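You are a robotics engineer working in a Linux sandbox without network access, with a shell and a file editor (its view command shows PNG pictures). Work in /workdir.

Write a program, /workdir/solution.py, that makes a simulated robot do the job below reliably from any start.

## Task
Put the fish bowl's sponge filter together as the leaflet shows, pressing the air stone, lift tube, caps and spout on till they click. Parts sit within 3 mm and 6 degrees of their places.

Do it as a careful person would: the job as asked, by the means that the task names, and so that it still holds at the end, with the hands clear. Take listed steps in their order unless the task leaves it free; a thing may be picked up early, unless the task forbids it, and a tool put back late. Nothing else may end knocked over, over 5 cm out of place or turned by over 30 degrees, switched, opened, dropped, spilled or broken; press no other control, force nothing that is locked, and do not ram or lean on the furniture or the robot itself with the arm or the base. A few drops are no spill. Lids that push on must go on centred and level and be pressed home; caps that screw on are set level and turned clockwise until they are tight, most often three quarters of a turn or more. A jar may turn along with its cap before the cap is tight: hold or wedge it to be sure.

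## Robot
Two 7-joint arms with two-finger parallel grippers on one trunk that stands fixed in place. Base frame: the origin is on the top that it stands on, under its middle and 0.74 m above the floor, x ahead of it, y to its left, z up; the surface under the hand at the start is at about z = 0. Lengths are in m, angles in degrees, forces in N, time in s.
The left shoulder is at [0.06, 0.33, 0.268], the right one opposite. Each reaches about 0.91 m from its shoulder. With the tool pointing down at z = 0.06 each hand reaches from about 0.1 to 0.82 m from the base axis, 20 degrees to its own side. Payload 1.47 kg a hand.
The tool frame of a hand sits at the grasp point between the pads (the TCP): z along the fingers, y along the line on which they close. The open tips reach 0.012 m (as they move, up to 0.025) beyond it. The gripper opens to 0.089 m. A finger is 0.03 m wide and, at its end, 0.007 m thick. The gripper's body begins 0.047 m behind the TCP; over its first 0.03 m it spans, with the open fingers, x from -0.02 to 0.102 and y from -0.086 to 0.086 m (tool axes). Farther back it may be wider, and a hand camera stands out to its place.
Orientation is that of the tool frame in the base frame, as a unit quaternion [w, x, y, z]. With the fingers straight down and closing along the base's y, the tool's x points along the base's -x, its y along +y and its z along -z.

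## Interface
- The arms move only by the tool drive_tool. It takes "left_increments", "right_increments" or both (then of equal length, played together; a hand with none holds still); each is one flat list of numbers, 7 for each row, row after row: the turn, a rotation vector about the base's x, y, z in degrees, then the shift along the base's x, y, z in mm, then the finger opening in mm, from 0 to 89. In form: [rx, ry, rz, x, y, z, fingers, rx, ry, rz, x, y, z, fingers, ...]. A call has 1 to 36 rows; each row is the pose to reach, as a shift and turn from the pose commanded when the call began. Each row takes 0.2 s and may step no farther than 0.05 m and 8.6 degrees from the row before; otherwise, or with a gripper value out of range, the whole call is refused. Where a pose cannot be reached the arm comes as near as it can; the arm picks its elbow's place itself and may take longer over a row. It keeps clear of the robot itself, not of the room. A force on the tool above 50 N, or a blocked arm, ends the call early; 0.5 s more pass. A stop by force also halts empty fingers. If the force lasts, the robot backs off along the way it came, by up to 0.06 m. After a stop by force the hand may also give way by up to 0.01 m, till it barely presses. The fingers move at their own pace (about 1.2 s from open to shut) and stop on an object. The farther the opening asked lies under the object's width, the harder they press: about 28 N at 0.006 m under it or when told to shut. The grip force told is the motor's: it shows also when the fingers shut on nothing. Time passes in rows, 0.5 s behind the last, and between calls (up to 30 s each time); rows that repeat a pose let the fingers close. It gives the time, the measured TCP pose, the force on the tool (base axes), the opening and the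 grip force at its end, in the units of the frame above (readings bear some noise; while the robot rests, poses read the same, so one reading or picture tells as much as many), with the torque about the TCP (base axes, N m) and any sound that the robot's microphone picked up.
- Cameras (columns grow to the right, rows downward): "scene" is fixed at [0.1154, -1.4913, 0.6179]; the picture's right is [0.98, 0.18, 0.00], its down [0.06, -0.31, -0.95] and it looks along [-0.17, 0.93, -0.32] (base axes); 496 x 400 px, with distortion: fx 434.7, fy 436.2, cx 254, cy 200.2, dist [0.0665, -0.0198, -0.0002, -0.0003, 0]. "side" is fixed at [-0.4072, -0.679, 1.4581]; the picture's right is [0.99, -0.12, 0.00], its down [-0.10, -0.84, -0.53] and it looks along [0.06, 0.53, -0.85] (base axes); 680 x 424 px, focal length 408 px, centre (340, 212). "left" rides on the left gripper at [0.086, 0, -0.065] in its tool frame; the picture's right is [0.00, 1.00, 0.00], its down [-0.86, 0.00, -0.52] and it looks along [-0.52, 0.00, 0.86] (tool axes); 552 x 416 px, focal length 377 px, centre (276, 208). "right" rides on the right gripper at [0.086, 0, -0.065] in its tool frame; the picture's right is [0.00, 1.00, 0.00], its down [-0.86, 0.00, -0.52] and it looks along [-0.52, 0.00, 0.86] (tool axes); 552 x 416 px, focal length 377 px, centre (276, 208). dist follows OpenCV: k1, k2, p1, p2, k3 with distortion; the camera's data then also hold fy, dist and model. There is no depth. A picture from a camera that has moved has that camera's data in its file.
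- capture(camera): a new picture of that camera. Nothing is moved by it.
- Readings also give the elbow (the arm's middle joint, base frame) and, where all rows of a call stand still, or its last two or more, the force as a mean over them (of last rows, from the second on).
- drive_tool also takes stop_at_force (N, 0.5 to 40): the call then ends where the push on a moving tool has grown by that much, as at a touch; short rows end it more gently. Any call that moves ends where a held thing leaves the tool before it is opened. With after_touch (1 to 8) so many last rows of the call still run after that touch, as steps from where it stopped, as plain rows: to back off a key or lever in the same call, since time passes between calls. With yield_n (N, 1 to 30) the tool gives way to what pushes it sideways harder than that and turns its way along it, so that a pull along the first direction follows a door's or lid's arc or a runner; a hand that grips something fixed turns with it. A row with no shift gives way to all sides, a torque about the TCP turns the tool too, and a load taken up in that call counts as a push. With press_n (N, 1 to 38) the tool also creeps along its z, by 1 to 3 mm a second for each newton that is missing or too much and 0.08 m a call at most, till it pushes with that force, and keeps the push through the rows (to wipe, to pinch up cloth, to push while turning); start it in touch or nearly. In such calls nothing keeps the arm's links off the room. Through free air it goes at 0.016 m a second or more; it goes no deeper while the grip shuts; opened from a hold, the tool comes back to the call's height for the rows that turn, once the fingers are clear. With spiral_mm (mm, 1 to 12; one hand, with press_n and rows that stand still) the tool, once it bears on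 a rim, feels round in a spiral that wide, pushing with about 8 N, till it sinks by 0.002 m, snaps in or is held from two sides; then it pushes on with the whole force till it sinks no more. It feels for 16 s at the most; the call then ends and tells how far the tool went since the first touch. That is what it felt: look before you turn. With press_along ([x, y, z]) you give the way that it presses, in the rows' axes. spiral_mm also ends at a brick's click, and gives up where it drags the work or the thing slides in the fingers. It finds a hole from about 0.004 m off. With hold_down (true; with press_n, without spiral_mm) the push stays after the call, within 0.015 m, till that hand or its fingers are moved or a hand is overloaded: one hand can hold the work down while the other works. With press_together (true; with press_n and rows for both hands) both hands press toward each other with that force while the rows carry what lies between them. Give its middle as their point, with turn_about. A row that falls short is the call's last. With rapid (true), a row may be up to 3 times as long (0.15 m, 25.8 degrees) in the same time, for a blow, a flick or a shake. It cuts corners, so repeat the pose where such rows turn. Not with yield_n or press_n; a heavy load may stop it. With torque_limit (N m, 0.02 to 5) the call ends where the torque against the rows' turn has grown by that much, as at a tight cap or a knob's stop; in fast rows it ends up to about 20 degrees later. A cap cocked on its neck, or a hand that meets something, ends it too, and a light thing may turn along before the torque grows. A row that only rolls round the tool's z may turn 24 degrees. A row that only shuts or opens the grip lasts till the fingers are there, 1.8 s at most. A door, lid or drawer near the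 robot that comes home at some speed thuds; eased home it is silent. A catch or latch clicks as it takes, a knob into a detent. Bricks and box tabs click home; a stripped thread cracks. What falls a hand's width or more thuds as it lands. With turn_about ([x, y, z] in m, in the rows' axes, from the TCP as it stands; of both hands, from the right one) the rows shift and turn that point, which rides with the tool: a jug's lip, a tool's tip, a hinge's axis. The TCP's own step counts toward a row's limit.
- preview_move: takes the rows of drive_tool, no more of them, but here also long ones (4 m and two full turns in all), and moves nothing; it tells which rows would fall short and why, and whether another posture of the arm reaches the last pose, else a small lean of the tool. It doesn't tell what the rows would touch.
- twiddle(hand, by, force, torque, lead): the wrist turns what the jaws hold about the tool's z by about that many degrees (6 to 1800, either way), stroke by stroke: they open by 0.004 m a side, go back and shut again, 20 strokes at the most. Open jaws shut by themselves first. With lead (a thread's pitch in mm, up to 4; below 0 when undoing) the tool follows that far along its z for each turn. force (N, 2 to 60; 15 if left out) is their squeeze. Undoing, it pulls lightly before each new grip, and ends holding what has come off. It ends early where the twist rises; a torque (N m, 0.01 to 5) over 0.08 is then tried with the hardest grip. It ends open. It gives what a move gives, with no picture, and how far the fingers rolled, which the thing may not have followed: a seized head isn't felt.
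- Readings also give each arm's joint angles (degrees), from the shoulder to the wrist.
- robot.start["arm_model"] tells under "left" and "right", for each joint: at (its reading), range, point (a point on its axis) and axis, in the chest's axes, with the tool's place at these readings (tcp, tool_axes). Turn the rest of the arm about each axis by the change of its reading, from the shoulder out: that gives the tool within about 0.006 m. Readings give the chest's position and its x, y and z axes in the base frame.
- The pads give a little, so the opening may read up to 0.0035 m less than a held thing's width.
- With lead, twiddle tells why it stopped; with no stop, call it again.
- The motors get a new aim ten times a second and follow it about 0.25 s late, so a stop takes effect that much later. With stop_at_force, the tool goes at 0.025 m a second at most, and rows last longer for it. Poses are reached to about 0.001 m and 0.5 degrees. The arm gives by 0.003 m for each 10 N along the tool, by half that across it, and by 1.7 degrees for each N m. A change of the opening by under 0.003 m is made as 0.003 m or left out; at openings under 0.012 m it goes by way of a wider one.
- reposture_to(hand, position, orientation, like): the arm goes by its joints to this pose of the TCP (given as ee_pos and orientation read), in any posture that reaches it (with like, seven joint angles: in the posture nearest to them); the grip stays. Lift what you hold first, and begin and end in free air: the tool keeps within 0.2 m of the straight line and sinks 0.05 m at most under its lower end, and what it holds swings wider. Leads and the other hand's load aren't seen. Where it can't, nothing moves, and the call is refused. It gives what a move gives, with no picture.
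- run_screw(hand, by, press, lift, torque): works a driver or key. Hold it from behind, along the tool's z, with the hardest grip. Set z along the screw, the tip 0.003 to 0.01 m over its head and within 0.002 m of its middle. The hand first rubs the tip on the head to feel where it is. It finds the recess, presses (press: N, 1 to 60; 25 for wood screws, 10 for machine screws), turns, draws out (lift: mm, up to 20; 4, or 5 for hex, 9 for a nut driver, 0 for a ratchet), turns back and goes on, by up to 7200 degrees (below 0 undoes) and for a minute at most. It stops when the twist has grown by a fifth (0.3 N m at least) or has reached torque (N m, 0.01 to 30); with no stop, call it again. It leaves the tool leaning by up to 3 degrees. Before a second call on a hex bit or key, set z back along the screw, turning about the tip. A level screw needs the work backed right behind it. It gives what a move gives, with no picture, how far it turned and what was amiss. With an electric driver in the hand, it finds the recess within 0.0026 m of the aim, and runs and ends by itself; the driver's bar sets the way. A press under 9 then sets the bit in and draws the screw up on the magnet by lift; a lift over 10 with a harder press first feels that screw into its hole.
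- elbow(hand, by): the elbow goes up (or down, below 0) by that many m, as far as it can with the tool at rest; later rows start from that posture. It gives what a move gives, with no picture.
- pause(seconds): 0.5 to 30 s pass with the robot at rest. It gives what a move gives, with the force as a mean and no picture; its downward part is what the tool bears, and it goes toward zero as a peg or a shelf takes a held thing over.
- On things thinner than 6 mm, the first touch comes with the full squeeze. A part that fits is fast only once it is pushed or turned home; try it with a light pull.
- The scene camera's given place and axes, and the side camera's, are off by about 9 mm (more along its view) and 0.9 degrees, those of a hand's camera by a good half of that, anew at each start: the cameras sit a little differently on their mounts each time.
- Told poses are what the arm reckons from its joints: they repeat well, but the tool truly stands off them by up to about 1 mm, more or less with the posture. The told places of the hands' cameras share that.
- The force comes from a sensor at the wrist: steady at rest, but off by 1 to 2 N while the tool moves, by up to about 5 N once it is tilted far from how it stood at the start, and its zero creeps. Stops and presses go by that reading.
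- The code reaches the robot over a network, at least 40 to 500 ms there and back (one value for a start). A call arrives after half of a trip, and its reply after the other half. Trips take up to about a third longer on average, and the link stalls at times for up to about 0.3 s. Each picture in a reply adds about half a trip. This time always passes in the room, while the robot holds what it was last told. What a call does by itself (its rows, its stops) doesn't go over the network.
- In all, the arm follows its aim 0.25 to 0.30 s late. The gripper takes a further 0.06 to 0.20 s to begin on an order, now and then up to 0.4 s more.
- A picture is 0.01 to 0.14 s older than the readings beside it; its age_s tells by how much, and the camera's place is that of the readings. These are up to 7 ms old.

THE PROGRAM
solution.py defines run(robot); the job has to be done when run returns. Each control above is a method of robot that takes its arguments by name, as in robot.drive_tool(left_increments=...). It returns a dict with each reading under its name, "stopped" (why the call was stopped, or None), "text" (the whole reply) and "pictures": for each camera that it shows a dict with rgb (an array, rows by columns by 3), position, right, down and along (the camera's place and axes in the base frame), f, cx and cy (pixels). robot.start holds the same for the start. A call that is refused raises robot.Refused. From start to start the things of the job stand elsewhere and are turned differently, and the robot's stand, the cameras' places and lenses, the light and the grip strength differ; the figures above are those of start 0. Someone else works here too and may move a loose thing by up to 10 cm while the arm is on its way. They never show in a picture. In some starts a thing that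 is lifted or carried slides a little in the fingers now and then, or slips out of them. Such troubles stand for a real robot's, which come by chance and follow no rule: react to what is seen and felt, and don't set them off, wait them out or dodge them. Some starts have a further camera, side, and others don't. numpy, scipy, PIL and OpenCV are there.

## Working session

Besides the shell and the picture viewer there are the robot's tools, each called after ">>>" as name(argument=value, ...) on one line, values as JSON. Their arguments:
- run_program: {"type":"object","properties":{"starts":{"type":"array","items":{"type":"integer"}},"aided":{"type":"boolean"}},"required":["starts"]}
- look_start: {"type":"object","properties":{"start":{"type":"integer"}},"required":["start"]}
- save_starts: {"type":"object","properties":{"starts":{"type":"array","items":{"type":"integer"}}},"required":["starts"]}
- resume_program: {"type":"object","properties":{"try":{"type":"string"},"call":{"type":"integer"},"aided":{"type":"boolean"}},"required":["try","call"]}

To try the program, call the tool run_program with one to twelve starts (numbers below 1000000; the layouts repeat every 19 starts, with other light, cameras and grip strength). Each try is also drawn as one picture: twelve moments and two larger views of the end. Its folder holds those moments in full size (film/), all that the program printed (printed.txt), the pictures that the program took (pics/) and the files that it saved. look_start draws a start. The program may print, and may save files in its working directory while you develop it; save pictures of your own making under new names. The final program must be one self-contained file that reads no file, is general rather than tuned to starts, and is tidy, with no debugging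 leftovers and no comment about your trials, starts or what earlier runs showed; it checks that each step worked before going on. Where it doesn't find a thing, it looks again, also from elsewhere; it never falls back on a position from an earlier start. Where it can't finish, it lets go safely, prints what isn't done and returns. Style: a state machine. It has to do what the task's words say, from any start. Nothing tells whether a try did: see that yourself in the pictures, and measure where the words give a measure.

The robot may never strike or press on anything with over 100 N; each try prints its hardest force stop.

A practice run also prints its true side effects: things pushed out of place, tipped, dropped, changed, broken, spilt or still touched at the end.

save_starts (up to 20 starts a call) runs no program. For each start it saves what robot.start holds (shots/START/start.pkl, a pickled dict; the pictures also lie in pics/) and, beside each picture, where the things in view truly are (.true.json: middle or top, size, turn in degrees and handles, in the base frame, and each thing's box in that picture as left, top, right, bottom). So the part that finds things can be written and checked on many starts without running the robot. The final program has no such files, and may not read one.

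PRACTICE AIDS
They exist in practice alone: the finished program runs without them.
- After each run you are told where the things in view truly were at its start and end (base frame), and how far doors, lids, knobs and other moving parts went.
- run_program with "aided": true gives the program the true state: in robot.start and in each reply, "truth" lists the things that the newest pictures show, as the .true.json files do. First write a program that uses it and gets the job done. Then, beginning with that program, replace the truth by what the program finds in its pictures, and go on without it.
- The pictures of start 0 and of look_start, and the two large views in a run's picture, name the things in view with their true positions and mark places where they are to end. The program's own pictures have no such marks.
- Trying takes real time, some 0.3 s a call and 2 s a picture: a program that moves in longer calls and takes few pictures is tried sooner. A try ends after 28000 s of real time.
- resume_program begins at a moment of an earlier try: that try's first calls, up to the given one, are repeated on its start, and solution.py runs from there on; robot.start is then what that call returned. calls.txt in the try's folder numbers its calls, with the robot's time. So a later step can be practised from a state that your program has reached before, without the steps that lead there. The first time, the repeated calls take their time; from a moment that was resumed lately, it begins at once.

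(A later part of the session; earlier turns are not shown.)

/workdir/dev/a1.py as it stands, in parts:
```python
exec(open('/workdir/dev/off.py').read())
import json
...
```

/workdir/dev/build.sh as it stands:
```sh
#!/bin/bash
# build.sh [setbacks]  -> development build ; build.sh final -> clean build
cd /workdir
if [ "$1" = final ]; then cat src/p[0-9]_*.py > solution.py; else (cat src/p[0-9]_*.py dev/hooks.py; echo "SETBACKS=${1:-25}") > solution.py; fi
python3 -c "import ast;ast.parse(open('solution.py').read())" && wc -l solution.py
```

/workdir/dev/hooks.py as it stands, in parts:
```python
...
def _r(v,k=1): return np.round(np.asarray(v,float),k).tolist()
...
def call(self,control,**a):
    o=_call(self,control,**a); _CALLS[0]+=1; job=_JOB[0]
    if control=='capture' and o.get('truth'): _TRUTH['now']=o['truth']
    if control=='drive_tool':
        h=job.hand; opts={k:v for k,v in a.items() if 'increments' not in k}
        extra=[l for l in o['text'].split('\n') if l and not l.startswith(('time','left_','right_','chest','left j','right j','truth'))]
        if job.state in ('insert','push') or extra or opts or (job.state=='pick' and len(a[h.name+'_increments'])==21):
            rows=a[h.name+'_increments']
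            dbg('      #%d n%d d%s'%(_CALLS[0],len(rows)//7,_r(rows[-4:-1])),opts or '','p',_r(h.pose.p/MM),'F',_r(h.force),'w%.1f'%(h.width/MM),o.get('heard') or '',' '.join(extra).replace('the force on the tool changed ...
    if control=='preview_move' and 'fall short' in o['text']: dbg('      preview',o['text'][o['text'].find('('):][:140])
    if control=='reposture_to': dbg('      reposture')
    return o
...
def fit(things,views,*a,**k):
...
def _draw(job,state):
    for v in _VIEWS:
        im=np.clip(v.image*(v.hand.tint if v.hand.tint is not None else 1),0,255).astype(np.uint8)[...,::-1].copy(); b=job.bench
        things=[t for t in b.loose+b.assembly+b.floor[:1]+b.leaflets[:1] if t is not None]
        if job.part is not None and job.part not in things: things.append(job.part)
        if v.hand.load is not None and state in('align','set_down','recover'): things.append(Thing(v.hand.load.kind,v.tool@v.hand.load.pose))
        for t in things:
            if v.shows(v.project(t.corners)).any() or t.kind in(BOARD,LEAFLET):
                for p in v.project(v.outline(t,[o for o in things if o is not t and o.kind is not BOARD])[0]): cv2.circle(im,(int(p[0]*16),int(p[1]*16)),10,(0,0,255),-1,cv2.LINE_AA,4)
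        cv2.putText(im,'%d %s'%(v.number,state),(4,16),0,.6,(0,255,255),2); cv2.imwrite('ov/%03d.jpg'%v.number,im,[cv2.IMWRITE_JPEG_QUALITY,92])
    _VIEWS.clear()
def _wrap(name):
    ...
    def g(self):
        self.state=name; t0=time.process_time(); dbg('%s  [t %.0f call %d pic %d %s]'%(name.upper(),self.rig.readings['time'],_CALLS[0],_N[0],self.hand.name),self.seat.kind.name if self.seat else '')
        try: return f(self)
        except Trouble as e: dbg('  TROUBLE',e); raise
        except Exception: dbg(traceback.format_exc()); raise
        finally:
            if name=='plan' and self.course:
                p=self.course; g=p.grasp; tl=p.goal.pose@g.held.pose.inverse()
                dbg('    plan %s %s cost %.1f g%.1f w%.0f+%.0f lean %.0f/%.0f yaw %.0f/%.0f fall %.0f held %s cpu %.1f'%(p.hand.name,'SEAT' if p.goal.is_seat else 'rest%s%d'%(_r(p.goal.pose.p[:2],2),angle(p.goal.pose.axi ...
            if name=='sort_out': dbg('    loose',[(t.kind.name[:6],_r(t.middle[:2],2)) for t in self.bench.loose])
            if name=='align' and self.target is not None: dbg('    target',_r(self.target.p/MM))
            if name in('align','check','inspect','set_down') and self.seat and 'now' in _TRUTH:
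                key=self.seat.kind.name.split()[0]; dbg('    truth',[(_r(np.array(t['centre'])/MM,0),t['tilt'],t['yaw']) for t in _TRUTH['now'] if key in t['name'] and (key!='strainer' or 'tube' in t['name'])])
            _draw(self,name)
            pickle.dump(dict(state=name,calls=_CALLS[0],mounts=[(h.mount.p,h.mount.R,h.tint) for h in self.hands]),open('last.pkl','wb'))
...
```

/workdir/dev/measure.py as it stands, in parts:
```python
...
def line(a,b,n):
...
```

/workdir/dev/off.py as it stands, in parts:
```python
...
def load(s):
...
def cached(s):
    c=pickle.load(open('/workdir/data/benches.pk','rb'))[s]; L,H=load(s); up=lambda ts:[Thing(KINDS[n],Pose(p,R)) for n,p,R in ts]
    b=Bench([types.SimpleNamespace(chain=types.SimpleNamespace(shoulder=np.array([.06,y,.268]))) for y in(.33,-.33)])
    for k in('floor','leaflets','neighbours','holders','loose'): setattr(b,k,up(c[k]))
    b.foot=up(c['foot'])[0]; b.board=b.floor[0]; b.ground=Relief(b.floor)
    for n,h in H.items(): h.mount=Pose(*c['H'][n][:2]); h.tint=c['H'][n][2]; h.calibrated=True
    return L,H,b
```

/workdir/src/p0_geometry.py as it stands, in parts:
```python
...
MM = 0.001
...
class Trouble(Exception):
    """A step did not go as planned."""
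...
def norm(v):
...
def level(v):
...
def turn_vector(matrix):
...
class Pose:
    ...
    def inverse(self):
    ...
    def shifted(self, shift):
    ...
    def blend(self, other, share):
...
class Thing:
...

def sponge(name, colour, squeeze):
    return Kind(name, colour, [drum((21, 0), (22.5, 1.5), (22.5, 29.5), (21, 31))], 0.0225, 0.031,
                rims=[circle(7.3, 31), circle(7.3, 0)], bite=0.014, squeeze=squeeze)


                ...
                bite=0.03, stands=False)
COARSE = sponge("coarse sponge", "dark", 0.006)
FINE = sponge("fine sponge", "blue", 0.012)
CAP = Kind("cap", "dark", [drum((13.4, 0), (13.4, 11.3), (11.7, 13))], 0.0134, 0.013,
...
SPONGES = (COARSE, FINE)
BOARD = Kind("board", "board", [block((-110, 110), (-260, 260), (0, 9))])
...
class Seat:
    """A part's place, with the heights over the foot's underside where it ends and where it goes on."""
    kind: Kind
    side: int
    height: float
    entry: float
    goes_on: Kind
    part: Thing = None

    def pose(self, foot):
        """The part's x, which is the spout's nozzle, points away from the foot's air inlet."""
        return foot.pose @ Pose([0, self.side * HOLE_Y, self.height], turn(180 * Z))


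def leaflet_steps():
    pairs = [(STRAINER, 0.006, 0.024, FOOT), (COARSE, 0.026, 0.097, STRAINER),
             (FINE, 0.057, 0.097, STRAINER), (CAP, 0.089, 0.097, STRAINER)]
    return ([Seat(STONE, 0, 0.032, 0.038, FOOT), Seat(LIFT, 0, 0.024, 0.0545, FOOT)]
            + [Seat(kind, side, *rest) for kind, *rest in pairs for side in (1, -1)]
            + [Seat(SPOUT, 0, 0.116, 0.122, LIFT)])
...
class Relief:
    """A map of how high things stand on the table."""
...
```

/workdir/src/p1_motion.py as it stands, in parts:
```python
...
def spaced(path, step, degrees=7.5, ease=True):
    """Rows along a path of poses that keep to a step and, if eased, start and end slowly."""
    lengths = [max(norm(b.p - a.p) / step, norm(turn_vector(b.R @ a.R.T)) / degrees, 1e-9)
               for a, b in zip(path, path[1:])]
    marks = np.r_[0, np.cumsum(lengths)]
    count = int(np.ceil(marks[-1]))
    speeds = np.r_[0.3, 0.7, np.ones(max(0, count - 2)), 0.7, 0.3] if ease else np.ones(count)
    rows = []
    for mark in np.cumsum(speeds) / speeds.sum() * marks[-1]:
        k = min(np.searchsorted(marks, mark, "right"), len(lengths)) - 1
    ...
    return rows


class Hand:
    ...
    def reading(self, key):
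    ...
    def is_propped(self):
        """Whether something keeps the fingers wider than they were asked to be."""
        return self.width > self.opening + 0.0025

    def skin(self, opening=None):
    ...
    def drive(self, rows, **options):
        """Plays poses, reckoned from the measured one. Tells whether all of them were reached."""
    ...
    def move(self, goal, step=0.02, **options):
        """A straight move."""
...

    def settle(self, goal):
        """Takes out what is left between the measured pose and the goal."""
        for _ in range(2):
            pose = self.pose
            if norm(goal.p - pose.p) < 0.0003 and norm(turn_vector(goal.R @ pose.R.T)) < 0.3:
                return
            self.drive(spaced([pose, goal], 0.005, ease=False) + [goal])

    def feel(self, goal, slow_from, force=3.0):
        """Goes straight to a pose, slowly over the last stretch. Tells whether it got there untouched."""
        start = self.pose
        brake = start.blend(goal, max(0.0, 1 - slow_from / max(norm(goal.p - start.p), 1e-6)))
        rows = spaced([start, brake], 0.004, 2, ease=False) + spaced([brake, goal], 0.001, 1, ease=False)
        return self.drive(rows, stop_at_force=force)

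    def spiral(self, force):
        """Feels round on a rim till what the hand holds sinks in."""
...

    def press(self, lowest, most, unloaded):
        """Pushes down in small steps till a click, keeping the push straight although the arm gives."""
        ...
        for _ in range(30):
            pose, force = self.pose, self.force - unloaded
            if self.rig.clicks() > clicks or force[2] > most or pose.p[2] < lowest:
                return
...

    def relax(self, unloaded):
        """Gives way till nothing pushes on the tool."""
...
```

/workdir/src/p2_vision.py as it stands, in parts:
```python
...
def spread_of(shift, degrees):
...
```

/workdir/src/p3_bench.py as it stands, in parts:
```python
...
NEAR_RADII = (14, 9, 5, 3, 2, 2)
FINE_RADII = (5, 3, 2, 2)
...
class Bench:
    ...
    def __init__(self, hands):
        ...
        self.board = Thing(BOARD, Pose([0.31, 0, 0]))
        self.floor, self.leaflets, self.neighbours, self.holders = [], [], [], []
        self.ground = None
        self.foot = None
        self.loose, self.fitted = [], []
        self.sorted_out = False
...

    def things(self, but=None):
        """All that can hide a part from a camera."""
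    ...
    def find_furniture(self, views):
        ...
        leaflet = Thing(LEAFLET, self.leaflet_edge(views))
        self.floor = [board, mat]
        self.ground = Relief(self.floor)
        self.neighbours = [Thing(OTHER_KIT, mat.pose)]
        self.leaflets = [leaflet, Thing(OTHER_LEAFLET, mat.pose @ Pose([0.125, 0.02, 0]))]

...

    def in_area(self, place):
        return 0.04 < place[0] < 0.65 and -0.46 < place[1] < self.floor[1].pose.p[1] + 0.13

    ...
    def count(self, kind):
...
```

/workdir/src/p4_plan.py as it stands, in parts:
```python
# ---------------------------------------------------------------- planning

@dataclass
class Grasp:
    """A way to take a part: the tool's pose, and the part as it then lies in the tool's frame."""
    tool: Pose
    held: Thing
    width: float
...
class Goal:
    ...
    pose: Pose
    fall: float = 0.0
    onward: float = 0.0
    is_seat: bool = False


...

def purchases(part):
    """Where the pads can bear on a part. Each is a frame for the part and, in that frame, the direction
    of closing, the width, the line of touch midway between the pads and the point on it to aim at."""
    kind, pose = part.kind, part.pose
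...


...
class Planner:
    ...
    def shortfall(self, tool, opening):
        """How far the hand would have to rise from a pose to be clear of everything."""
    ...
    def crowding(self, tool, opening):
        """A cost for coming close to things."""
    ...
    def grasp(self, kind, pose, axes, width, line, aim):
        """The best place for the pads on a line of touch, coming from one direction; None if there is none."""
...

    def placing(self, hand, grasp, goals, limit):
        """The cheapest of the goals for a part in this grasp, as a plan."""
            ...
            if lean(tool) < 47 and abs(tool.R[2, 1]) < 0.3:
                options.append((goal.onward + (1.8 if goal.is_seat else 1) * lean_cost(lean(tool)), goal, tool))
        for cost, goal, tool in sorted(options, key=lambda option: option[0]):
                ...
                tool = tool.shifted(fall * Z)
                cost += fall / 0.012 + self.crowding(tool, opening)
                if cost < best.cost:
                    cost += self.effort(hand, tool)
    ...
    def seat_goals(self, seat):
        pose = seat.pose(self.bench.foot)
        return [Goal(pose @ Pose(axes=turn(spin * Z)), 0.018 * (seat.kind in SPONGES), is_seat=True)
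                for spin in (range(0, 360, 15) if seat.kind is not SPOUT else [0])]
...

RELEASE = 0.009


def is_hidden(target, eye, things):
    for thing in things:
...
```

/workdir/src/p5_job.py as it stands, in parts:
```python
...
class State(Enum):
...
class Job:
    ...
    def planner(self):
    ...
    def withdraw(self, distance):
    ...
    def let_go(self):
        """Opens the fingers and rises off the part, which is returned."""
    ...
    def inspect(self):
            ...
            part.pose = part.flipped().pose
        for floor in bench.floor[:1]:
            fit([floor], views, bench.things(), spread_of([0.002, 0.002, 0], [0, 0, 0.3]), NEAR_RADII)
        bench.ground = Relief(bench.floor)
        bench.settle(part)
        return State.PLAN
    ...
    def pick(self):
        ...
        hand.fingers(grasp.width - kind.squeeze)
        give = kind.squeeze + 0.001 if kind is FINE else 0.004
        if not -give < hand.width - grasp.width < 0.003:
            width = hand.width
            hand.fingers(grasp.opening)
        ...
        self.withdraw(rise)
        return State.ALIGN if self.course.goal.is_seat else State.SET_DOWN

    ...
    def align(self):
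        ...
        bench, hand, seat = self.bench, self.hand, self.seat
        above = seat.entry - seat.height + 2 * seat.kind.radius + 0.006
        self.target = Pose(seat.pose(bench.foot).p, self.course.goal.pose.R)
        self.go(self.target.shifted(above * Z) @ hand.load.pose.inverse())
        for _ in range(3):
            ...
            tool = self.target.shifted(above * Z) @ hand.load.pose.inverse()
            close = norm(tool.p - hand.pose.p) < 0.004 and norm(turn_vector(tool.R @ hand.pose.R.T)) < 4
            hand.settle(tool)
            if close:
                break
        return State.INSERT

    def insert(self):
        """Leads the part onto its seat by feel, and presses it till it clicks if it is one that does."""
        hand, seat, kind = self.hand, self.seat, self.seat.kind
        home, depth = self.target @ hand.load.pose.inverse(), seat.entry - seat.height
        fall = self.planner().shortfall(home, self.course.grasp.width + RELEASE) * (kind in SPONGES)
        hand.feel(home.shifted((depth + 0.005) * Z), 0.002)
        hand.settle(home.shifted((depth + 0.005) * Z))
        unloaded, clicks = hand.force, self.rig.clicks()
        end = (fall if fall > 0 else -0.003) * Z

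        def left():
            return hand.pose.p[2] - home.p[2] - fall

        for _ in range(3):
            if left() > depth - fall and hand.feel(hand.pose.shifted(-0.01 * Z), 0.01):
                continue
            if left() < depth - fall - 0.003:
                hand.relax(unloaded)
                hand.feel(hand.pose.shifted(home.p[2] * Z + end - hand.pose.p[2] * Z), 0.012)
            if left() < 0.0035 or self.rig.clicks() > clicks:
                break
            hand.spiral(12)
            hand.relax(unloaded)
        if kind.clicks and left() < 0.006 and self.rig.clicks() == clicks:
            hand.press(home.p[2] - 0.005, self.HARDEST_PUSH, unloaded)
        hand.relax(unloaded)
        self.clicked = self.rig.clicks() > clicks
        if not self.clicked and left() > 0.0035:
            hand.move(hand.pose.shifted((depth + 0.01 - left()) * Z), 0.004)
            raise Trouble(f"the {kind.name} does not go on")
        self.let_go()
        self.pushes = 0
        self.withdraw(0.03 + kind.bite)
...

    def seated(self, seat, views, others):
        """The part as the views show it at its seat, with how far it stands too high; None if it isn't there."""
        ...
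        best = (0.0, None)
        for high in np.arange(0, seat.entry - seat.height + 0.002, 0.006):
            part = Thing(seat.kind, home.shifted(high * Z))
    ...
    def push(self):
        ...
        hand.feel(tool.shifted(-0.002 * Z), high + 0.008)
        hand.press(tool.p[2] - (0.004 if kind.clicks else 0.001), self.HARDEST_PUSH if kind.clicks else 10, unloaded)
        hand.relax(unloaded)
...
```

```bash
cd /workdir && python3 - <<'E'
import re
def sub(f,a,b,n=1):
    s=open(f).read(); assert s.count(a)>=1,(f,a); open(f,'w').write(s.replace(a,b) if n==0 else s.replace(a,b,n))
f='src/p1_motion.py'
sub(f,'''    def settle(self, goal):
        """Takes out what is left between the measured pose and the goal."""
        for _ in range(2):
            pose = self.pose
            if norm(goal.p - pose.p) < 0.0003 and norm(turn_vector(goal.R @ pose.R.T)) < 0.3:
                return
            self.drive(spaced([pose, goal], 0.005, ease=False) + [goal])
''','''    def settle(self, goal, point=(0, 0, 0.02), tolerance=0.0005):
        """Takes out what is left between the measured pose and the goal, at a point in the tool's frame."""
        for _ in range(3):
            pose = self.pose
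            miss, askew = goal @ point - pose @ point, norm(turn_vector(goal.R @ pose.R.T)) > 1.0
            if norm(miss) < tolerance and not askew:
                return
            end = goal if askew else pose.shifted(miss)
            self.drive(spaced([pose, end], 0.005, ease=False) + [end])
''')
sub(f,'''        """Whether something keeps the fingers wider than they were asked to be."""
        return self.width > self.opening + 0.0025
''','''        """Whether something between the fingers pushes back."""
        return self.width > self.opening + 0.0025 or self.reading("grasp_force") > 1.0
''')
f='src/p0_geometry.py'
sub(f,'''def sponge(name, colour, squeeze):''','''def sponge(name, colour):''')
sub(f,'bite=0.014, squeeze=squeeze)','bite=0.014, squeeze=0.012)')
sub(f,'sponge("coarse sponge", "dark", 0.006)','sponge("coarse sponge", "dark")')
sub(f,'sponge("fine sponge", "blue", 0.012)','sponge("fine sponge", "blue")')
f='src/p4_plan.py'
sub(f,'''RELEASE = 0.009


def is_hidden''','''def is_hidden''')
s=open(f).read(); i=s.index('def is_hidden'); hid=s[i:].strip()+'\n'; s=s[:i].rstrip()+'\n\n'
s=s.replace('def purchases(part):',hid+'\n\ndef purchases(part):').replace('''planning

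@dataclass
class Grasp''','''planning

RELEASE = 0.009


@dataclass
class Grasp''')
open(f,'w').write(s)
sub(f,'''    onward: float = 0.0
    is_seat: bool = False
''','''    onward: float = 0.0
    seat: Seat = None
''')
sub(f,'(1.8 if goal.is_seat else 1)','(1.8 if goal.seat else 1)')
sub(f,'''                cost += fall / 0.012 + self.crowding(tool, opening)
''','''                cost += fall / 0.012 + self.crowding(tool, opening) + self.blindness(hand, grasp, goal)
''')
sub(f,'''    def placing(self, hand''','''    def blindness(self, hand, grasp, goal):
        """A cost for a seat that fitted parts hide from the camera while the part hovers over it."""
        if goal.seat is None:
            return 0.0
        hovering = goal.pose.shifted(goal.seat.hover * Z)
        eye = (hovering @ grasp.held.pose.inverse() @ hand.mount).p
        entry = goal.pose.p + goal.seat.depth * Z
        hiding = [thing for thing in self.bench.fitted if norm(level(thing.middle - entry)) > 0.01]
        return 0.8 * sum(is_hidden(point, eye, hiding) for point in (entry, hovering.p))

    def placing(self, hand''')
sub(f,'0.018 * (seat.kind in SPONGES), is_seat=True)','0.018 * (seat.kind in SPONGES), seat=seat)')
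f='src/p0_geometry.py'
sub(f,'''    part: Thing = None

''','''    part: Thing = None

    @property
    def depth(self):
        return self.entry - self.height

    @property
    def hover(self):
        """The height over its place at which the part leaves the seat in view."""
        return self.depth + 2 * self.kind.radius + 0.006

''')
f='src/p3_bench.py'
sub(f,'''        self.floor = [board, mat]
        self.ground = Relief(self.floor)
''','''        self.mat, self.ground = mat, Relief([board, mat])
''')
sub(f,'''        self.floor, self.leaflets, self.neighbours, self.holders = [], [], [], []
        self.ground = None
        self.foot = None
''','''        self.leaflets, self.neighbours, self.holders = [], [], []
        self.mat = self.ground = self.foot = None
''')
sub(f,'self.floor[1].pose.p[1]','self.mat.pose.p[1]')
sub(f,'''    def in_area(self''','''    def follow_board(self, views):
        """Makes the ground agree with close views, for parts that lie by the board's edge."""
        board = Thing(BOARD, self.board.pose)
        fit([board], views, self.things(), spread_of([0.0015, 0.0015, 0], [0, 0, 0.15]), FINE_RADII)
        self.ground = Relief([board, self.mat])

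    def in_area(self''')
f='src/p5_job.py'
sub(f,'''        for floor in bench.floor[:1]:
            fit([floor], views, bench.things(), spread_of([0.002, 0.002, 0], [0, 0, 0.3]), NEAR_RADII)
        bench.ground = Relief(bench.floor)
''','''        bench.follow_board(views)
''')
sub(f,'.goal.is_seat','.goal.seat',0)
sub(f,'''        give = kind.squeeze + 0.001 if kind is FINE else 0.004
        if not -give < hand.width - grasp.width < 0.003:
''','''        if hand.width > grasp.width + 0.003 or not (hand.is_propped if kind in SPONGES
                                                    else hand.width > grasp.width - 0.004):
''')
sub(f,'''        above = seat.entry - seat.height + 2 * seat.kind.radius + 0.006
''','')
sub(f,'above * Z','seat.hover * Z',0)
sub(f,'''            close = norm(tool.p - hand.pose.p) < 0.004 and norm(turn_vector(tool.R @ hand.pose.R.T)) < 4
            hand.settle(tool)
            if close:
                break
''','''            if norm(tool.p - hand.pose.p) < 0.005 and norm(turn_vector(tool.R @ hand.pose.R.T)) < 4:
                break
            hand.settle(tool, tolerance=0.002)
''')
s=open(f).read(); i=s.index('    def insert(self):'); j=s.index('    def seated(self')
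s=s[:i]+'''    def insert(self):
        """Leads the part onto its seat by feel, and presses it till it clicks if it is one that does."""
        hand, seat, kind = self.hand, self.seat, self.seat.kind
        home = self.target @ hand.load.pose.inverse()
        fall = self.planner().shortfall(home, self.course.grasp.width + RELEASE) * (kind in SPONGES)
        start = home.shifted((seat.depth + 0.004) * Z)
        hand.feel(start, 0.002)
        hand.settle(start, hand.load.pose.p)
        unloaded, clicks = hand.force, self.rig.clicks()

        def way_left():
            return (hand.pose @ hand.load.pose.p)[2] - self.target.p[2] - fall

        for _ in range(4):
            hand.feel(hand.pose.shifted(-(way_left() + 0.003 * (fall == 0)) * Z), max(0.012, way_left() - 0.03))
            if way_left() < 0.0035 or self.rig.clicks() > clicks:
                break
            hand.spiral(12)
            hand.relax(unloaded)
        if kind.clicks and way_left() < 0.006 and self.rig.clicks() == clicks:
            hand.press(way_left() + 0.005, self.HARDEST_PUSH, unloaded)
        hand.relax(unloaded)
        self.clicked = self.rig.clicks() > clicks
        if not self.clicked and way_left() > 0.0035:
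            hand.move(hand.pose.shifted((seat.depth + 0.01 - way_left()) * Z), 0.004)
            raise Trouble(f"the {kind.name} does not go on")
        self.let_go()
        self.pushes = 0
        self.withdraw(0.03 + kind.bite)
        return State.CHECK

'''+s[j:]
s=s.replace('np.arange(0, seat.entry - seat.height + 0.002, 0.006)','np.arange(0, seat.depth + 0.002, 0.008)')
s=s.replace('hand.press(tool.p[2] - (0.004 if kind.clicks else 0.001), self','hand.press(hand.pose.p[2] - tool.p[2] + (0.004 if kind.clicks else 0.001), self')
open(f,'w').write(s)
f='src/p1_motion.py'
sub(f,'def press(self, lowest, most, unloaded)','def press(self, way, most, unloaded)')
sub(f,'pose.p[2] < lowest','pose.p[2] < line.p[2] - way')
sub(f,'''    def feel(self, goal, slow_from, force=3.0):
        """Goes straight to a pose, slowly over the last stretch. Tells whether it got there untouched."""
        start = self.pose
        brake = start.blend(goal, max(0.0, 1 - slow_from / max(norm(goal.p - start.p), 1e-6)))
        rows = spaced([start, brake], 0.004, 2, ease=False) + spaced([brake, goal], 0.001, 1, ease=False)
        return self.drive(rows, stop_at_force=force)
''','''    def feel(self, goal, slow_end, slow_start=0.0):
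        """Goes straight to a pose, slowly at the ends of the way. Tells whether it got there untouched."""
        start = self.pose
        length = max(norm(goal.p - start.p), 1e-6)
        first = min(1.0, slow_start / length)
        marks = [start.blend(goal, share) for share in (0, first, max(first, 1 - slow_end / length), 1)]
        rows = [row for a, b, step in zip(marks, marks[1:], (0.001, 0.004, 0.001))
                for row in spaced([a, b], step, 2, ease=False)]
        return self.drive(rows, stop_at_force=3.0)
''')
sub(f,'''    count = int(np.ceil(marks[-1]))
''','''    count = int(np.ceil(marks[-1] - 1e-6))
''')
sub('src/p5_job.py','''* Z), max(0.012, way_left() - 0.03))''','''* Z), 0.007, 0.008)''')
f='dev/hooks.py'
sub(f,"b.floor[:1]","[b.board]")
sub(f,"p.goal.is_seat","p.goal.seat")
sub(f,"'w%.1f'%(h.width/MM),","'w%.1f g%.1f'%(h.width/MM,h.reading('grasp_force')),('tip '+str(_r(h.pose@h.load.pose.p/MM))) if h.load and job.state=='insert' else '',")
sub(f,"'p',_r(h.pose.p/MM),","'p',_r(h.pose.p/MM),")
sub('dev/off.py',"b.board=b.floor[0]; b.ground=Relief(b.floor)","b.board,b.mat=b.floor; b.ground=Relief(b.floor)")
E
grep -n "def spaced" -A14 src/p1_motion.py; dev/build.sh 4
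```

```text
89:def spaced(path, step, degrees=7.5, ease=True):
90-    """Rows along a path of poses that keep to a step and, if eased, start and end slowly."""
91-    lengths = [max(norm(b.p - a.p) / step, norm(turn_vector(b.R @ a.R.T)) / degrees, 1e-9)
92-               for a, b in zip(path, path[1:])]
93-    marks = np.r_[0, np.cumsum(lengths)]
94-    count = int(np.ceil(marks[-1] - 1e-6))
95-    speeds = np.r_[0.3, 0.7, np.ones(max(0, count - 2)), 0.7, 0.3] if ease else np.ones(count)
96-    rows = []
97-    for mark in np.cumsum(speeds) / speeds.sum() * marks[-1]:
98-        k = min(np.searchsorted(marks, mark, "right"), len(lengths)) - 1
99-        rows.append(path[k].blend(path[k + 1], min(1.0, (mark - marks[k]) / lengths[k])))
100-    return rows
101-
102-
103-class Hand:
2078 solution.py
```

>>> run_program(starts=[1,2,3], aided=true)

```text
start 1: the program ran to its end; ended at 1169 s after 570 calls; force stops 0; side effects: none; picture: runs/020_start1/film.png
truly, at the start (base frame, m): strainer tube middle [0.415, 0.08, 0.055], turned -90.0 degrees; coarse filter sponge middle [0.342, 0.195, 0.025], turned 54.0 degrees; fine filter sponge middle [0.447, -0.189, 0.025], turned -9.0 degrees; strainer tube middle [0.355, 0.08, 0.055], turned -90.0 degrees; coarse filter sponge middle [0.264, 0.207, 0.025], turned -128.0 degrees; fine filter sponge middle [0.239, -0.265, 0.021], turned 76.0 degrees; lift tube middle [0.415, -0.13, 0.058], turned -90.0 degrees; filter spout middle [0.278, 0.1, 0.023], turned 58.0 degrees; strainer cap middle [0.267, -0.049, 0.016], turned -71.0 degrees; strainer cap middle [0.311, 0.047, 0.016], turned 78.0 degrees; candle cup middle [0.44, 0.295, 0.026], turned -90.0 degrees; candle cup middle [0.36,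 0.295, 0.026], turned -90.0 degrees; candle cup middle [0.28, 0.295, 0.026], turned -90.0 degrees; filter foot middle [0.386, -0.025, 0.028], turned -90.0 degrees; drip dish middle [0.45, 0.37, 0.016], turned -90.0 degrees; drip dish middle [0.365, 0.37, 0.016], turned -90.0 degrees
truly, at the end (base frame, m): strainer tube middle [0.386, -0.061, 0.061], turned 2.0 degrees; coarse filter sponge middle [0.379, 0.007, 0.051], turned 104.0 degrees; fine filter sponge middle [0.379, 0.007, 0.082], turned -174.0 degrees; strainer tube middle [0.38, 0.007, 0.061], turned -166.0 degrees; coarse filter sponge middle [0.387, -0.061, 0.051], turned 166.0 degrees; fine filter sponge middle [0.386, -0.061, 0.082], turned -11.0 degrees; lift tube middle [0.383, -0.027, 0.082], turned 111.0 degrees; filter spout middle [0.374, -0.027, 0.137], turned -89.0 degrees; strainer cap middle [0.38, 0.007, 0.105], turned -140.0 degrees; strainer cap middle [0.386, -0.061, 0.105], turned 22.0 degrees; crystal ball middle [0.28, 0.78, 0.028], turned -90.0 degrees; crystal ball middle [0.36, 0.78, 0.028], turned -90.0 degrees; pink candle middle [0.27, 0.538, 0.059], turned -90.0 degrees; green candle middle [0.27, 0.493, 0.059], turned -90.0 degrees; crystal ball middle [0.44, 0.78, 0.028], turned -90.0 degrees
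air stone fitted
lift tube fitted
insert: the strainer tube does not go on
strainer tube fitted
strainer tube fitted
coarse sponge fitted
coarse sponge fitted
fine sponge fitted
fine sponge fitted
pick: the cap is no longer under the hand
cap fitted
pick: the cap is no longer under the hand
cap fitted
spout fitted
the coarse sponge does not look right
the filter is put together

start 2: the program ran to its end; ended at 640 s after 302 calls; force stops 0; side effects: none; picture: runs/020_start2/film.png
truly, at the start (base frame, m): strainer tube middle [0.315, 0.18, 0.055], turned -90.0 degrees; coarse filter sponge middle [0.17, 0.263, 0.025], turned 6.0 degrees; fine filter sponge middle [0.268, -0.197, 0.021], turned -113.0 degrees; strainer tube middle [0.255, 0.18, 0.055], turned -90.0 degrees; coarse filter sponge middle [0.13, 0.157, 0.02], turned 81.0 degrees; fine filter sponge middle [0.261, -0.043, 0.025], turned -23.0 degrees; air stone middle [0.189, -0.143, 0.014], turned 56.0 degrees; lift tube middle [0.315, -0.03, 0.058], turned -90.0 degrees; filter spout middle [0.188, 0.069, 0.023], turned 68.0 degrees; strainer cap middle [0.131, -0.027, 0.007], turned 120.0 degrees; strainer cap middle [0.362, 0.246, 0.016], turned -106.0 degrees; filter leaflet middle [0.495, 0.071, 0.133], turned -90.0 degrees; candle cup middle [0.34, 0.395, 0.026], turned -90.0 degrees; second window handle middle [0.679, 0.356, 0.537], turned to 0.0 degrees (shut 0.0, open 90.0); filter foot middle [0.286, 0.075, 0.028], turned -90.0 degrees; candle cup middle [0.26, 0.395, 0.026], turned -90.0 degrees
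truly, at the end (base frame, m): strainer tube middle [0.291, 0.027, 0.061], turned 88.0 degrees; coarse filter sponge middle [0.171, 0.263, 0.025], turned 6.0 degrees; fine filter sponge middle [0.267, -0.198, 0.021], turned -111.0 degrees; strainer tube middle [0.294, 0.095, 0.061], turned -155.0 degrees; coarse filter sponge middle [0.275, 0.14, 0.038], turned -105.0 degrees; fine filter sponge middle [0.261, -0.043, 0.025], turned -23.0 degrees; lift tube middle [0.293, 0.061, 0.082], turned 58.0 degrees; filter spout middle [0.188, 0.069, 0.023], turned 68.0 degrees; strainer cap middle [0.131, -0.027, 0.007], turned 120.0 degrees; strainer cap middle [0.362, 0.246, 0.016], turned -106.0 degrees; pink candle middle [0.17, 0.638, 0.059], turned -90.0 degrees; crystal ball middle [0.18, 0.88, 0.028], turned -90.0 degrees; crystal ball middle [0.26, 0.88, 0.028], turned -90.0 degrees; green candle middle [0.17, 0.593, 0.059], turned -90.0 degrees; candle holder base middle [0.3, 0.675, 0.105], turned -90.0 degrees; dark green work board middle [0.26, 0.675, 0.005], turned -90.0 degrees
truly, parts that move: second window handle turns from 0 (shut) to 90 (open) degrees: 0 at the start, 0 to 0 on the way, 0 at the end
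air stone fitted
lift tube fitted
strainer tube fitted
strainer tube fitted
insert: the coarse sponge does not go on
align: the filter is not where it was
align: the filter is not where it was
align: the filter is not where it was
align: the filter is not where it was
not done: coarse sponge, coarse sponge, fine sponge, fine sponge, cap, cap, spout

start 3: the program ran to its end; ended at 1422 s after 736 calls; force stops 0; side effects: none; picture: runs/020_start3/film.png
truly, at the start (base frame, m): strainer tube middle [0.315, 0.08, 0.055], turned -90.0 degrees; coarse filter sponge middle [0.356, 0.241, 0.025], turned -101.0 degrees; fine filter sponge middle [0.309, -0.307, 0.02], turned 136.0 degrees; strainer tube middle [0.255, 0.08, 0.055], turned -90.0 degrees; coarse filter sponge middle [0.197, 0.184, 0.025], turned -101.0 degrees; fine filter sponge middle [0.13, -0.056, 0.02], turned -142.0 degrees; air stone middle [0.264, -0.234, 0.014], turned 9.0 degrees; lift tube middle [0.315, -0.13, 0.058], turned -90.0 degrees; filter spout middle [0.24, -0.131, 0.023], turned -111.0 degrees; strainer cap middle [0.13, 0.018, 0.007], turned -55.0 degrees; strainer cap middle [0.18, -0.163, 0.016], turned -167.0 degrees; filter leaflet middle [0.5, -0.072, 0.133], turned -88.0 degrees; filter foot middle [0.286, -0.025, 0.028], turned -90.0 degrees; beige work board middle [0.26, -0.025, 0.014], turned -90.0 degrees; second window handle middle [0.679, 0.257, 0.537], turned to 0.0 degrees (shut 0.0, open 90.0); candle cup middle [0.34, 0.295, 0.026], turned -90.0 degrees
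truly, at the end (base frame, m): strainer tube middle [0.286, -0.058, 0.061], turned 18.0 degrees; coarse filter sponge middle [0.286, -0.058, 0.051], turned -131.0 degrees; fine filter sponge middle [0.286, -0.058, 0.082], turned -21.0 degrees; strainer tube middle [0.284, 0.01, 0.061], turned 30.0 degrees; coarse filter sponge middle [0.284, 0.01, 0.051], turned 49.0 degrees; fine filter sponge middle [0.284, 0.01, 0.082], turned 144.0 degrees; lift tube middle [0.285, -0.024, 0.082], turned 104.0 degrees; filter spout middle [0.277, -0.024, 0.137], turned -88.0 degrees; strainer cap middle [0.284, 0.01, 0.105], turned 13.0 degrees; strainer cap middle [0.286, -0.058, 0.105], turned 151.0 degrees; green candle middle [0.17, 0.493, 0.059], turned -90.0 degrees; candle holder base middle [0.3, 0.575, 0.105], turned -90.0 degrees; dark green work board middle [0.26, 0.575, 0.005], turned -90.0 degrees; candle block middle [0.17, 0.493, 0.022], turned -90.0 degrees; cream candle middle [0.17, 0.448, 0.059], turned -90.0 degrees
truly, parts that move: second window handle turns from 0 (shut) to 90 (open) degrees: 0 at the start, 0 to 0 on the way, 0 at the end
pick: the grip on the air stone is 4 mm wide
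air stone fitted
lift tube fitted
strainer tube fitted
strainer tube fitted
coarse sponge fitted
insert: the coarse sponge does not go on
insert: the coarse sponge does not go on
insert: the coarse sponge does not go on
coarse sponge fitted
fine sponge fitted
fine sponge fitted
cap fitted
cap fitted
spout fitted
the coarse sponge does not look right
the coarse sponge does not look right
the filter is put together
```

```bash
cd /workdir && ls runs | tail -4 && grep -n "^[A-Z]\|TROUBLE" runs/020_start2/log.txt | cut -c1-90 | tail -40; awk '/^INSERT.*coarse/{f=1} f' runs/020_start2/log.txt | head -50 | cut -c1-220
```

```text
019_start1
020_start1
020_start2
020_start3
103:CHECK  [t 266 call 149 pic 27 left] lift tube
116:CHOOSE  [t 266 call 150 pic 28 left] lift tube
117:INSPECT  [t 266 call 150 pic 28 left] strainer tube
121:PLAN  [t 289 call 159 pic 30 right] strainer tube
123:PICK  [t 289 call 159 pic 30 right] strainer tube
128:ALIGN  [t 307 call 167 pic 31 right] strainer tube
133:INSERT  [t 312 call 170 pic 32 right] strainer tube
144:CHECK  [t 346 call 180 pic 32 right] strainer tube
153:CHOOSE  [t 346 call 181 pic 33 right] strainer tube
154:INSPECT  [t 346 call 181 pic 33 right] strainer tube
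158:PLAN  [t 354 call 187 pic 35 right] strainer tube
160:PICK  [t 354 call 187 pic 35 right] strainer tube
165:ALIGN  [t 371 call 194 pic 36 right] strainer tube
170:INSERT  [t 379 call 198 pic 37 right] strainer tube
175:CHECK  [t 390 call 202 pic 37 right] strainer tube
184:CHOOSE  [t 390 call 203 pic 38 right] strainer tube
185:INSPECT  [t 390 call 203 pic 38 right] coarse sponge
190:PLAN  [t 402 call 211 pic 40 right] coarse sponge
192:PICK  [t 402 call 211 pic 40 right] coarse sponge
198:ALIGN  [t 426 call 221 pic 41 right] coarse sponge
204:INSERT  [t 430 call 224 pic 42 right] coarse sponge
230:  TROUBLE the coarse sponge does not go on
231:RECOVER  [t 536 call 249 pic 42 right] coarse sponge
233:ALIGN  [t 536 call 250 pic 43 right] coarse sponge
236:  TROUBLE the filter is not where it was
239:RECOVER  [t 539 call 253 pic 44 right] coarse sponge
241:ALIGN  [t 539 call 254 pic 45 right] coarse sponge
244:  TROUBLE the filter is not where it was
247:RECOVER  [t 542 call 257 pic 46 right] coarse sponge
249:SET_DOWN  [t 542 call 258 pic 47 right] coarse sponge
253:INSPECT  [t 561 call 267 pic 48 right] coarse sponge
257:PLAN  [t 581 call 275 pic 50 left] coarse sponge
259:PICK  [t 581 call 275 pic 50 left] coarse sponge
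264:ALIGN  [t 615 call 289 pic 51 right] coarse sponge
267:  TROUBLE the filter is not where it was
270:RECOVER  [t 618 call 292 pic 52 right] coarse sponge
272:ALIGN  [t 618 call 293 pic 53 right] coarse sponge
275:  TROUBLE the filter is not where it was
278:GIVE_UP  [t 621 call 296 pic 54 right] coarse sponge
280:END t 640 calls 302 pics 54 setbacks 5
INSERT  [t 430 call 224 pic 42 right] coarse sponge
      #225 n14 d[2.2, 0.2, -47.3] {'stop_at_force': 3.0} p [280.4, 113.3, 155.4] F [0.5, 0.4, 0.4] w34.3 g4.8 tip [280.9, 108.4, 115.7]  stopped in row 13 (right hand): FORCE tool got
      #226 n3 d[-0.1, -1.2, -6.5]  p [279.9, 112.2, 149.9] F [-0.1, 2.6, 2.0] w43.2 g28.3 tip [280.5, 107.3, 110.2]  
      #227 n2 d[0.4, -0.1, -1.0]  p [280.1, 111.9, 149.5] F [-0.2, 2.8, 1.9] w43.7 g28.8 tip [280.7, 107.0, 109.8]  
      #228 n2 d[0.2, 0.2, -0.6]  p [280.6, 111.8, 148.3] F [-0.3, 2.6, 1.6] w43.7 g28.0 tip [281.2, 106.7, 108.6]  
      #229 n31 d[0.0, 0.0, -77.4] {'stop_at_force': 3.0} p [280.5, 112.4, 83.3] F [0.4, 1.7, 0.8] w43.7 g28.1 tip [281.1, 107.3, 43.6]  stopped in row 25 (right hand): FORCE tool got
      #230 n2 d[0.0, 0.0, 0.0] {'press_n': 12, 'spiral_mm': 4, 'press_along': [0, 0, -1]} p [286.4, 107.7, 80.7] F [-2.8, 1.5, 9.3] w43.7 g27.9 tip [287.0, 102.9, 40.9]  the right tool went since the first touch: [0.0057
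      #231 n2 d[0.3, 1.1, 3.1]  p [286.5, 107.8, 81.0] F [-1.9, 1.9, 4.6] w43.7 g27.3 tip [287.0, 103.0, 41.3]  
      #232 n2 d[0.0, 0.4, 1.2]  p [286.6, 107.7, 81.2] F [-1.3, 2.7, 2.6] w43.7 g27.0 tip [287.1, 102.9, 41.5]  
      #233 n11 d[0.0, 0.0, -10.3] {'stop_at_force': 3.0} p [286.6, 107.6, 81.5] F [-1.0, 2.2, 1.4] w43.7 g27.6 tip [287.1, 102.9, 41.7]  stopped in row 4 (right hand): FORCE tool got
      #234 n2 d[0.0, 0.0, 0.0] {'press_n': 12, 'spiral_mm': 4, 'press_along': [0, 0, -1]} p [290.9, 110.2, 80.4] F [-2.1, 1.4, 5.2] w43.7 g27.6 tip [291.4, 105.2, 40.7]  the right tool went since the first touch: [0.0042
      #235 n2 d[0.0, 0.4, 1.4]  p [291.2, 109.4, 80.6] F [-1.1, 1.2, 2.9] w43.7 g27.6 tip [291.7, 104.4, 40.9]  
      #236 n2 d[-0.0, -0.0, 0.5]  p [291.1, 109.4, 80.8] F [-0.4, 0.9, 1.5] w43.7 g27.9 tip [291.6, 104.3, 41.1]  
      #237 n10 d[0.0, 0.0, -9.9] {'stop_at_force': 3.0} p [291.1, 109.5, 80.8] F [0.1, 0.6, 1.4] w43.7 g27.7 tip [291.6, 104.5, 41.1]  stopped in row 3 (right hand): FORCE tool got
      #238 n2 d[0.0, 0.0, 0.0] {'press_n': 12, 'spiral_mm': 4, 'press_along': [0, 0, -1]} p [289.4, 107.9, 79.4] F [3.9, 6.8, 8.8] w43.7 g27.8 tip [290.6, 103.6, 39.6]  the right tool went since the first touch: [-0.0018
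      #239 n2 d[1.2, 1.8, 2.9]  p [289.4, 108.1, 79.5] F [2.8, 5.4, 5.4] w43.7 g28.0 tip [290.4, 103.7, 39.7]  
      #240 n2 d[0.8, 1.0, 1.5]  p [289.1, 107.3, 79.7] F [1.2, 3.7, 2.8] w43.7 g27.5 tip [289.9, 102.6, 39.9]  
      #241 n2 d[0.3, 0.4, 0.5]  p [289.2, 107.3, 79.6] F [0.6, 2.9, 3.3] w43.7 g27.9 tip [290.0, 102.5, 39.8]  
      #242 n9 d[0.0, 0.0, -8.7] {'stop_at_force': 3.0} p [289.1, 107.2, 79.8] F [1.3, 2.9, 1.4] w43.7 g28.1 tip [289.9, 102.6, 40.0]  stopped in row 3 (right hand): FORCE tool got
      #243 n2 d[0.0, 0.0, 0.0] {'press_n': 12, 'spiral_mm': 4, 'press_along': [0, 0, -1]} p [293.4, 103.1, 78.7] F [-2.9, 6.4, 6.2] w43.2 g28.1 tip [293.8, 98.6, 38.9]  the right tool went since the first touch: [0.0041,
      #244 n2 d[0.0, 1.3, 1.8]  p [293.6, 102.8, 78.8] F [-2.8, 4.5, 4.1] w43.2 g28.1 tip [293.9, 98.1, 39.0]  
      #245 n2 d[-0.2, 0.7, 1.0]  p [293.6, 102.8, 79.0] F [-2.2, 3.9, 2.8] w43.2 g28.3 tip [293.9, 98.0, 39.2]  
      #246 n2 d[-0.2, 0.4, 0.5]  p [293.7, 102.8, 79.0] F [-2.3, 3.9, 2.7] w43.2 g27.8 tip [294.0, 98.0, 39.2]  
      #247 n2 d[-0.2, 0.4, 0.4]  p [293.8, 102.9, 79.0] F [-2.1, 2.5, 2.6] w43.2 g27.7 tip [294.1, 98.0, 39.3]  
      #248 n2 d[-0.2, 0.1, 0.4]  p [293.4, 102.6, 79.3] F [-0.8, 3.5, 1.4] w43.2 g27.8 tip [293.9, 97.8, 39.6]  
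      #249 n21 d[0.0, 0.0, 75.6]  p [294.7, 101.5, 154.2] F [0.3, 0.4, 0.4] w43.2 g28.2 tip [295.2, 96.4, 114.5]  
  TROUBLE the coarse sponge does not go on
RECOVER  [t 536 call 249 pic 42 right] coarse sponge
    fit coarse sponge 1 v [42] sup 0.83 d [-2.3, -0.2, 6.0] r [0.5, -2.7, -0.1]
ALIGN  [t 536 call 250 pic 43 right] coarse sponge
    fit coarse sponge 1 v [43] sup 0.85 d [-0.1, 0.0, 0.1] r [0.2, -0.2, -0.0]
    fit foot 5 v [43] sup 0.34 d [4.4, 0.1, -0.9] r [-0.0, 0.0, 2.5]
  TROUBLE the filter is not where it was
    target [280.5, 106.4, 34.1]
    truth [([171.0, 263.0, 25.0], 0, 6.0), ([280.0, 108.0, 173.0], 2, 169.0)]
RECOVER  [t 539 call 253 pic 44 right] coarse sponge
    fit coarse sponge 1 v [44] sup 0.88 d [0.0, 0.0, -0.0] r [0.1, 0.0, -0.0]
ALIGN  [t 539 call 254 pic 45 right] coarse sponge
    fit coarse sponge 1 v [45] sup 0.85 d [-0.0, -0.0, 0.0] r [-0.0, 0.0, 0.0]
    fit foot 5 v [45] sup 0.36 d [4.9, 0.6, -1.0] r [0.0, 0.0, 3.5]
  TROUBLE the filter is not where it was
    target [280.5, 106.4, 34.1]
    truth [([171.0, 263.0, 25.0], 0, 6.0), ([279.0, 108.0, 172.0], 2, 169.0)]
RECOVER  [t 542 call 257 pic 46 right] coarse sponge
    fit coarse sponge 1 v [46] sup 0.87 d [0.0, 0.0, -0.0] r [0.1, -0.0, 0.0]
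SET_DOWN  [t 542 call 258 pic 47 right] coarse sponge
    fit coarse sponge 1 v [47] sup 0.81 d [0.4, 0.1, -0.7] r [-0.3, 2.1, 0.1]
      #264 n26 d[-0.1, -0.0, -64.2] {'stop_at_force': 3.0} p [198.0, -71.8, 53.0] F [-0.1, 0.3, 0.6] w43.2 g27.5   stopped in row 24 (right hand): FORCE tool got
    truth [([171.0, 263.0, 25.0], 0, 6.0), ([192.0, -71.0, 85.0], 4, 75.0)]
INSPECT  [t 561 call 267 pic 48 right] coarse sponge
```

View /workdir/runs/020_start2/film.png

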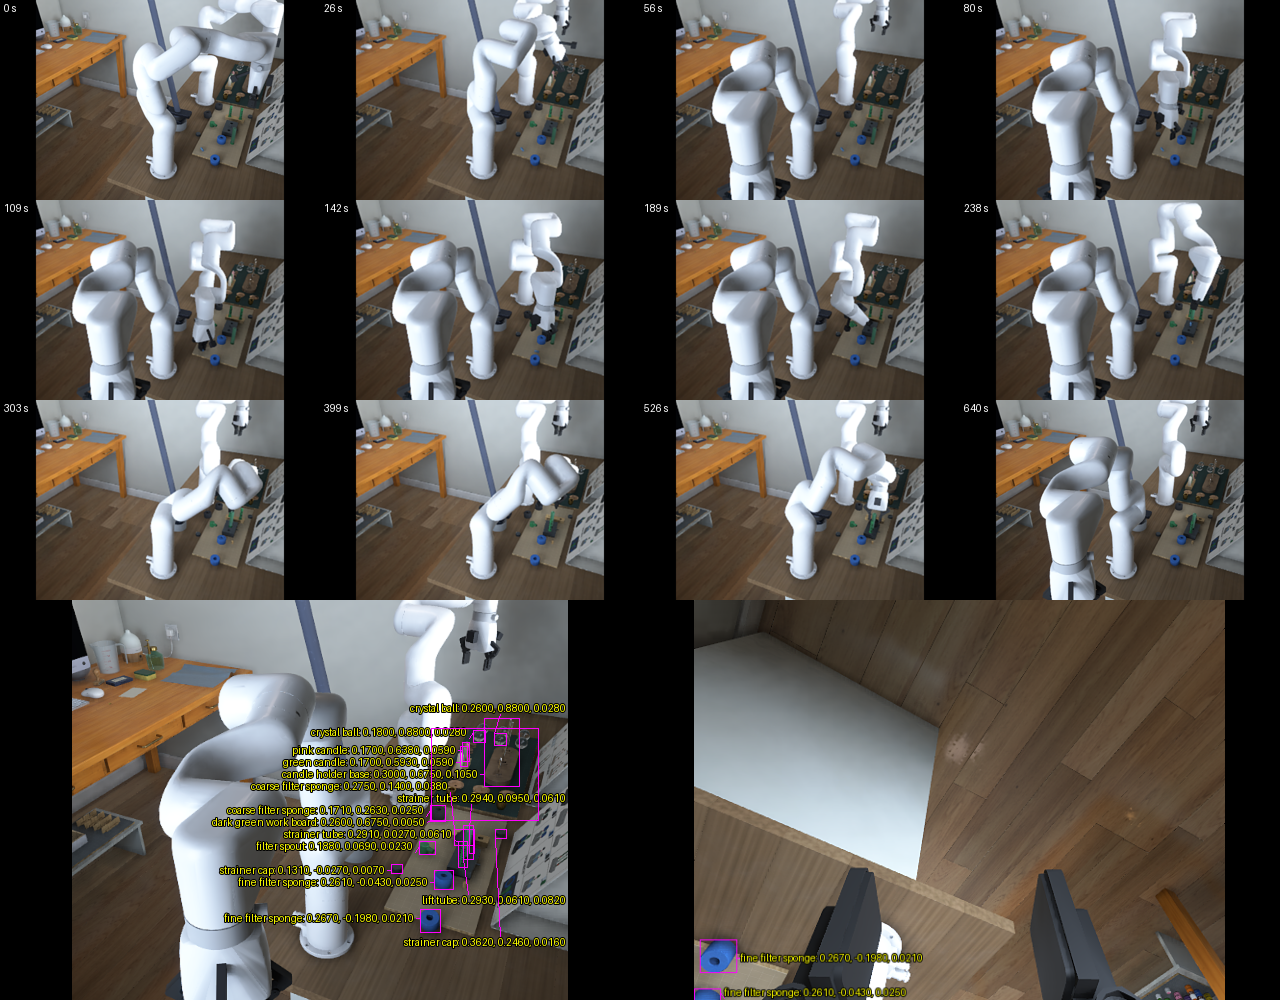

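```bash
cd /workdir && cat > dev/sl.sh <<'E'
#!/bin/bash
# sl.sh run from to : shortened log lines
sed -n "$2,$3p" /workdir/runs/$1/log.txt | sed "s/{'stop_at_force': 3.0}/FEEL/; s/{'press_n': \([0-9]*\), 'spiral_mm': 4, 'press_along': \[0, 0, -1\]}/SPIRAL/; s/stopped in row \([0-9]*\) ([a-z]* hand): FORCE.*/STOP\1/; s/the [a-z]* tool went since the first touch:/went/; s/, /,/g; s/^ *//" | cut -c1-${4:-170}
E
chmod +x dev/sl.sh; dev/sl.sh 020_start2 185 203; echo; grep -n "^PICK.*coarse\|^CHOOSE.*fine\|^CHOOSE.*coarse" runs/020_start3/log.txt | cut -c1-60;  grep -n "^PICK.*coarse\|^CHOOSE.*fine\|^CHOOSE.*coarse" runs/020_start1/log.txt | cut -c1-60
```

```text
INSPECT  [t 390 call 203 pic 38 right] coarse sponge
preview (row 20: the arm would meet the other arm; short by 0.001 m and 5.0 degrees; another posture of the arm reaches the last pose)
locate coarse sponge [130.1,156.2,19.5] tilt 11 worth 0.83
fit board 1 v [38,39] sup 0.74 d [1.4,-0.5,0.0] r [-0.0,0.0,0.0]
truth [([170.0,263.0,25.0],0,6.0),([130.0,157.0,20.0],14,80.0)]
PLAN  [t 402 call 211 pic 40 right] coarse sponge
plan right SEAT cost 0.8 g0.0 w45+14 lean 9/20 yaw -174/-86 fall 0 held [2.9,0.0,24.2] cpu 0.6
PICK  [t 402 call 211 pic 40 right] coarse sponge
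reposture
fit coarse sponge 1 v [40] sup 0.83 d [0.3,-1.4,-1.4] r [-0.0,-0.0,-0.0]
overlap coarse sponge 0.94
#219 n14 d[-0.2,0.1,-44.0] FEEL p [131.1,155.2,43.9] F [-0.2,0.0,-0.1] w59.3 g0.1   
#220 n3 d[0.0,0.0,0.0]  p [131.0,155.0,44.2] F [-0.2,0.0,0.0] w34.3 g8.9   
ALIGN  [t 426 call 221 pic 41 right] coarse sponge
fit coarse sponge 1 v [41] sup 0.35 d [-0.7,0.1,3.9] r [0.1,5.1,-0.1]
fit foot 5 v [41] sup 0.83 d [1.5,-0.8,-0.3] r [-0.0,0.0,-0.2]
fit strainer tube 1 v [41] sup 0.86 d [0.2,0.3,-0.2] r [-0.5,0.2,0.0]
target [280.8,107.1,34.1]
truth [([170.0,263.0,25.0],0,6.0),([278.0,105.0,162.0],3,169.0)]

295:PICK  [t 564 call 327 pic 50 right] coarse sponge
340:CHOOSE  [t 608 call 350 pic 53 right] coarse sponge
347:PICK  [t 616 call 356 pic 55 right] coarse sponge
457:PICK  [t 944 call 458 pic 66 right] coarse sponge
505:CHOOSE  [t 999 call 484 pic 69 right] coarse sponge
547:CHOOSE  [t 1057 call 515 pic 74 left] fine sponge
592:CHOOSE  [t 1114 call 546 pic 79 left] fine sponge
260:PICK  [t 586 call 279 pic 44 left] coarse sponge
302:CHOOSE  [t 633 call 300 pic 47 left] coarse sponge
309:PICK  [t 654 call 308 pic 49 right] coarse sponge
353:CHOOSE  [t 706 call 331 pic 52 right] coarse sponge
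397:CHOOSE  [t 773 call 363 pic 57 right] fine sponge
439:CHOOSE  [t 846 call 394 pic 62 left] fine sponge
```

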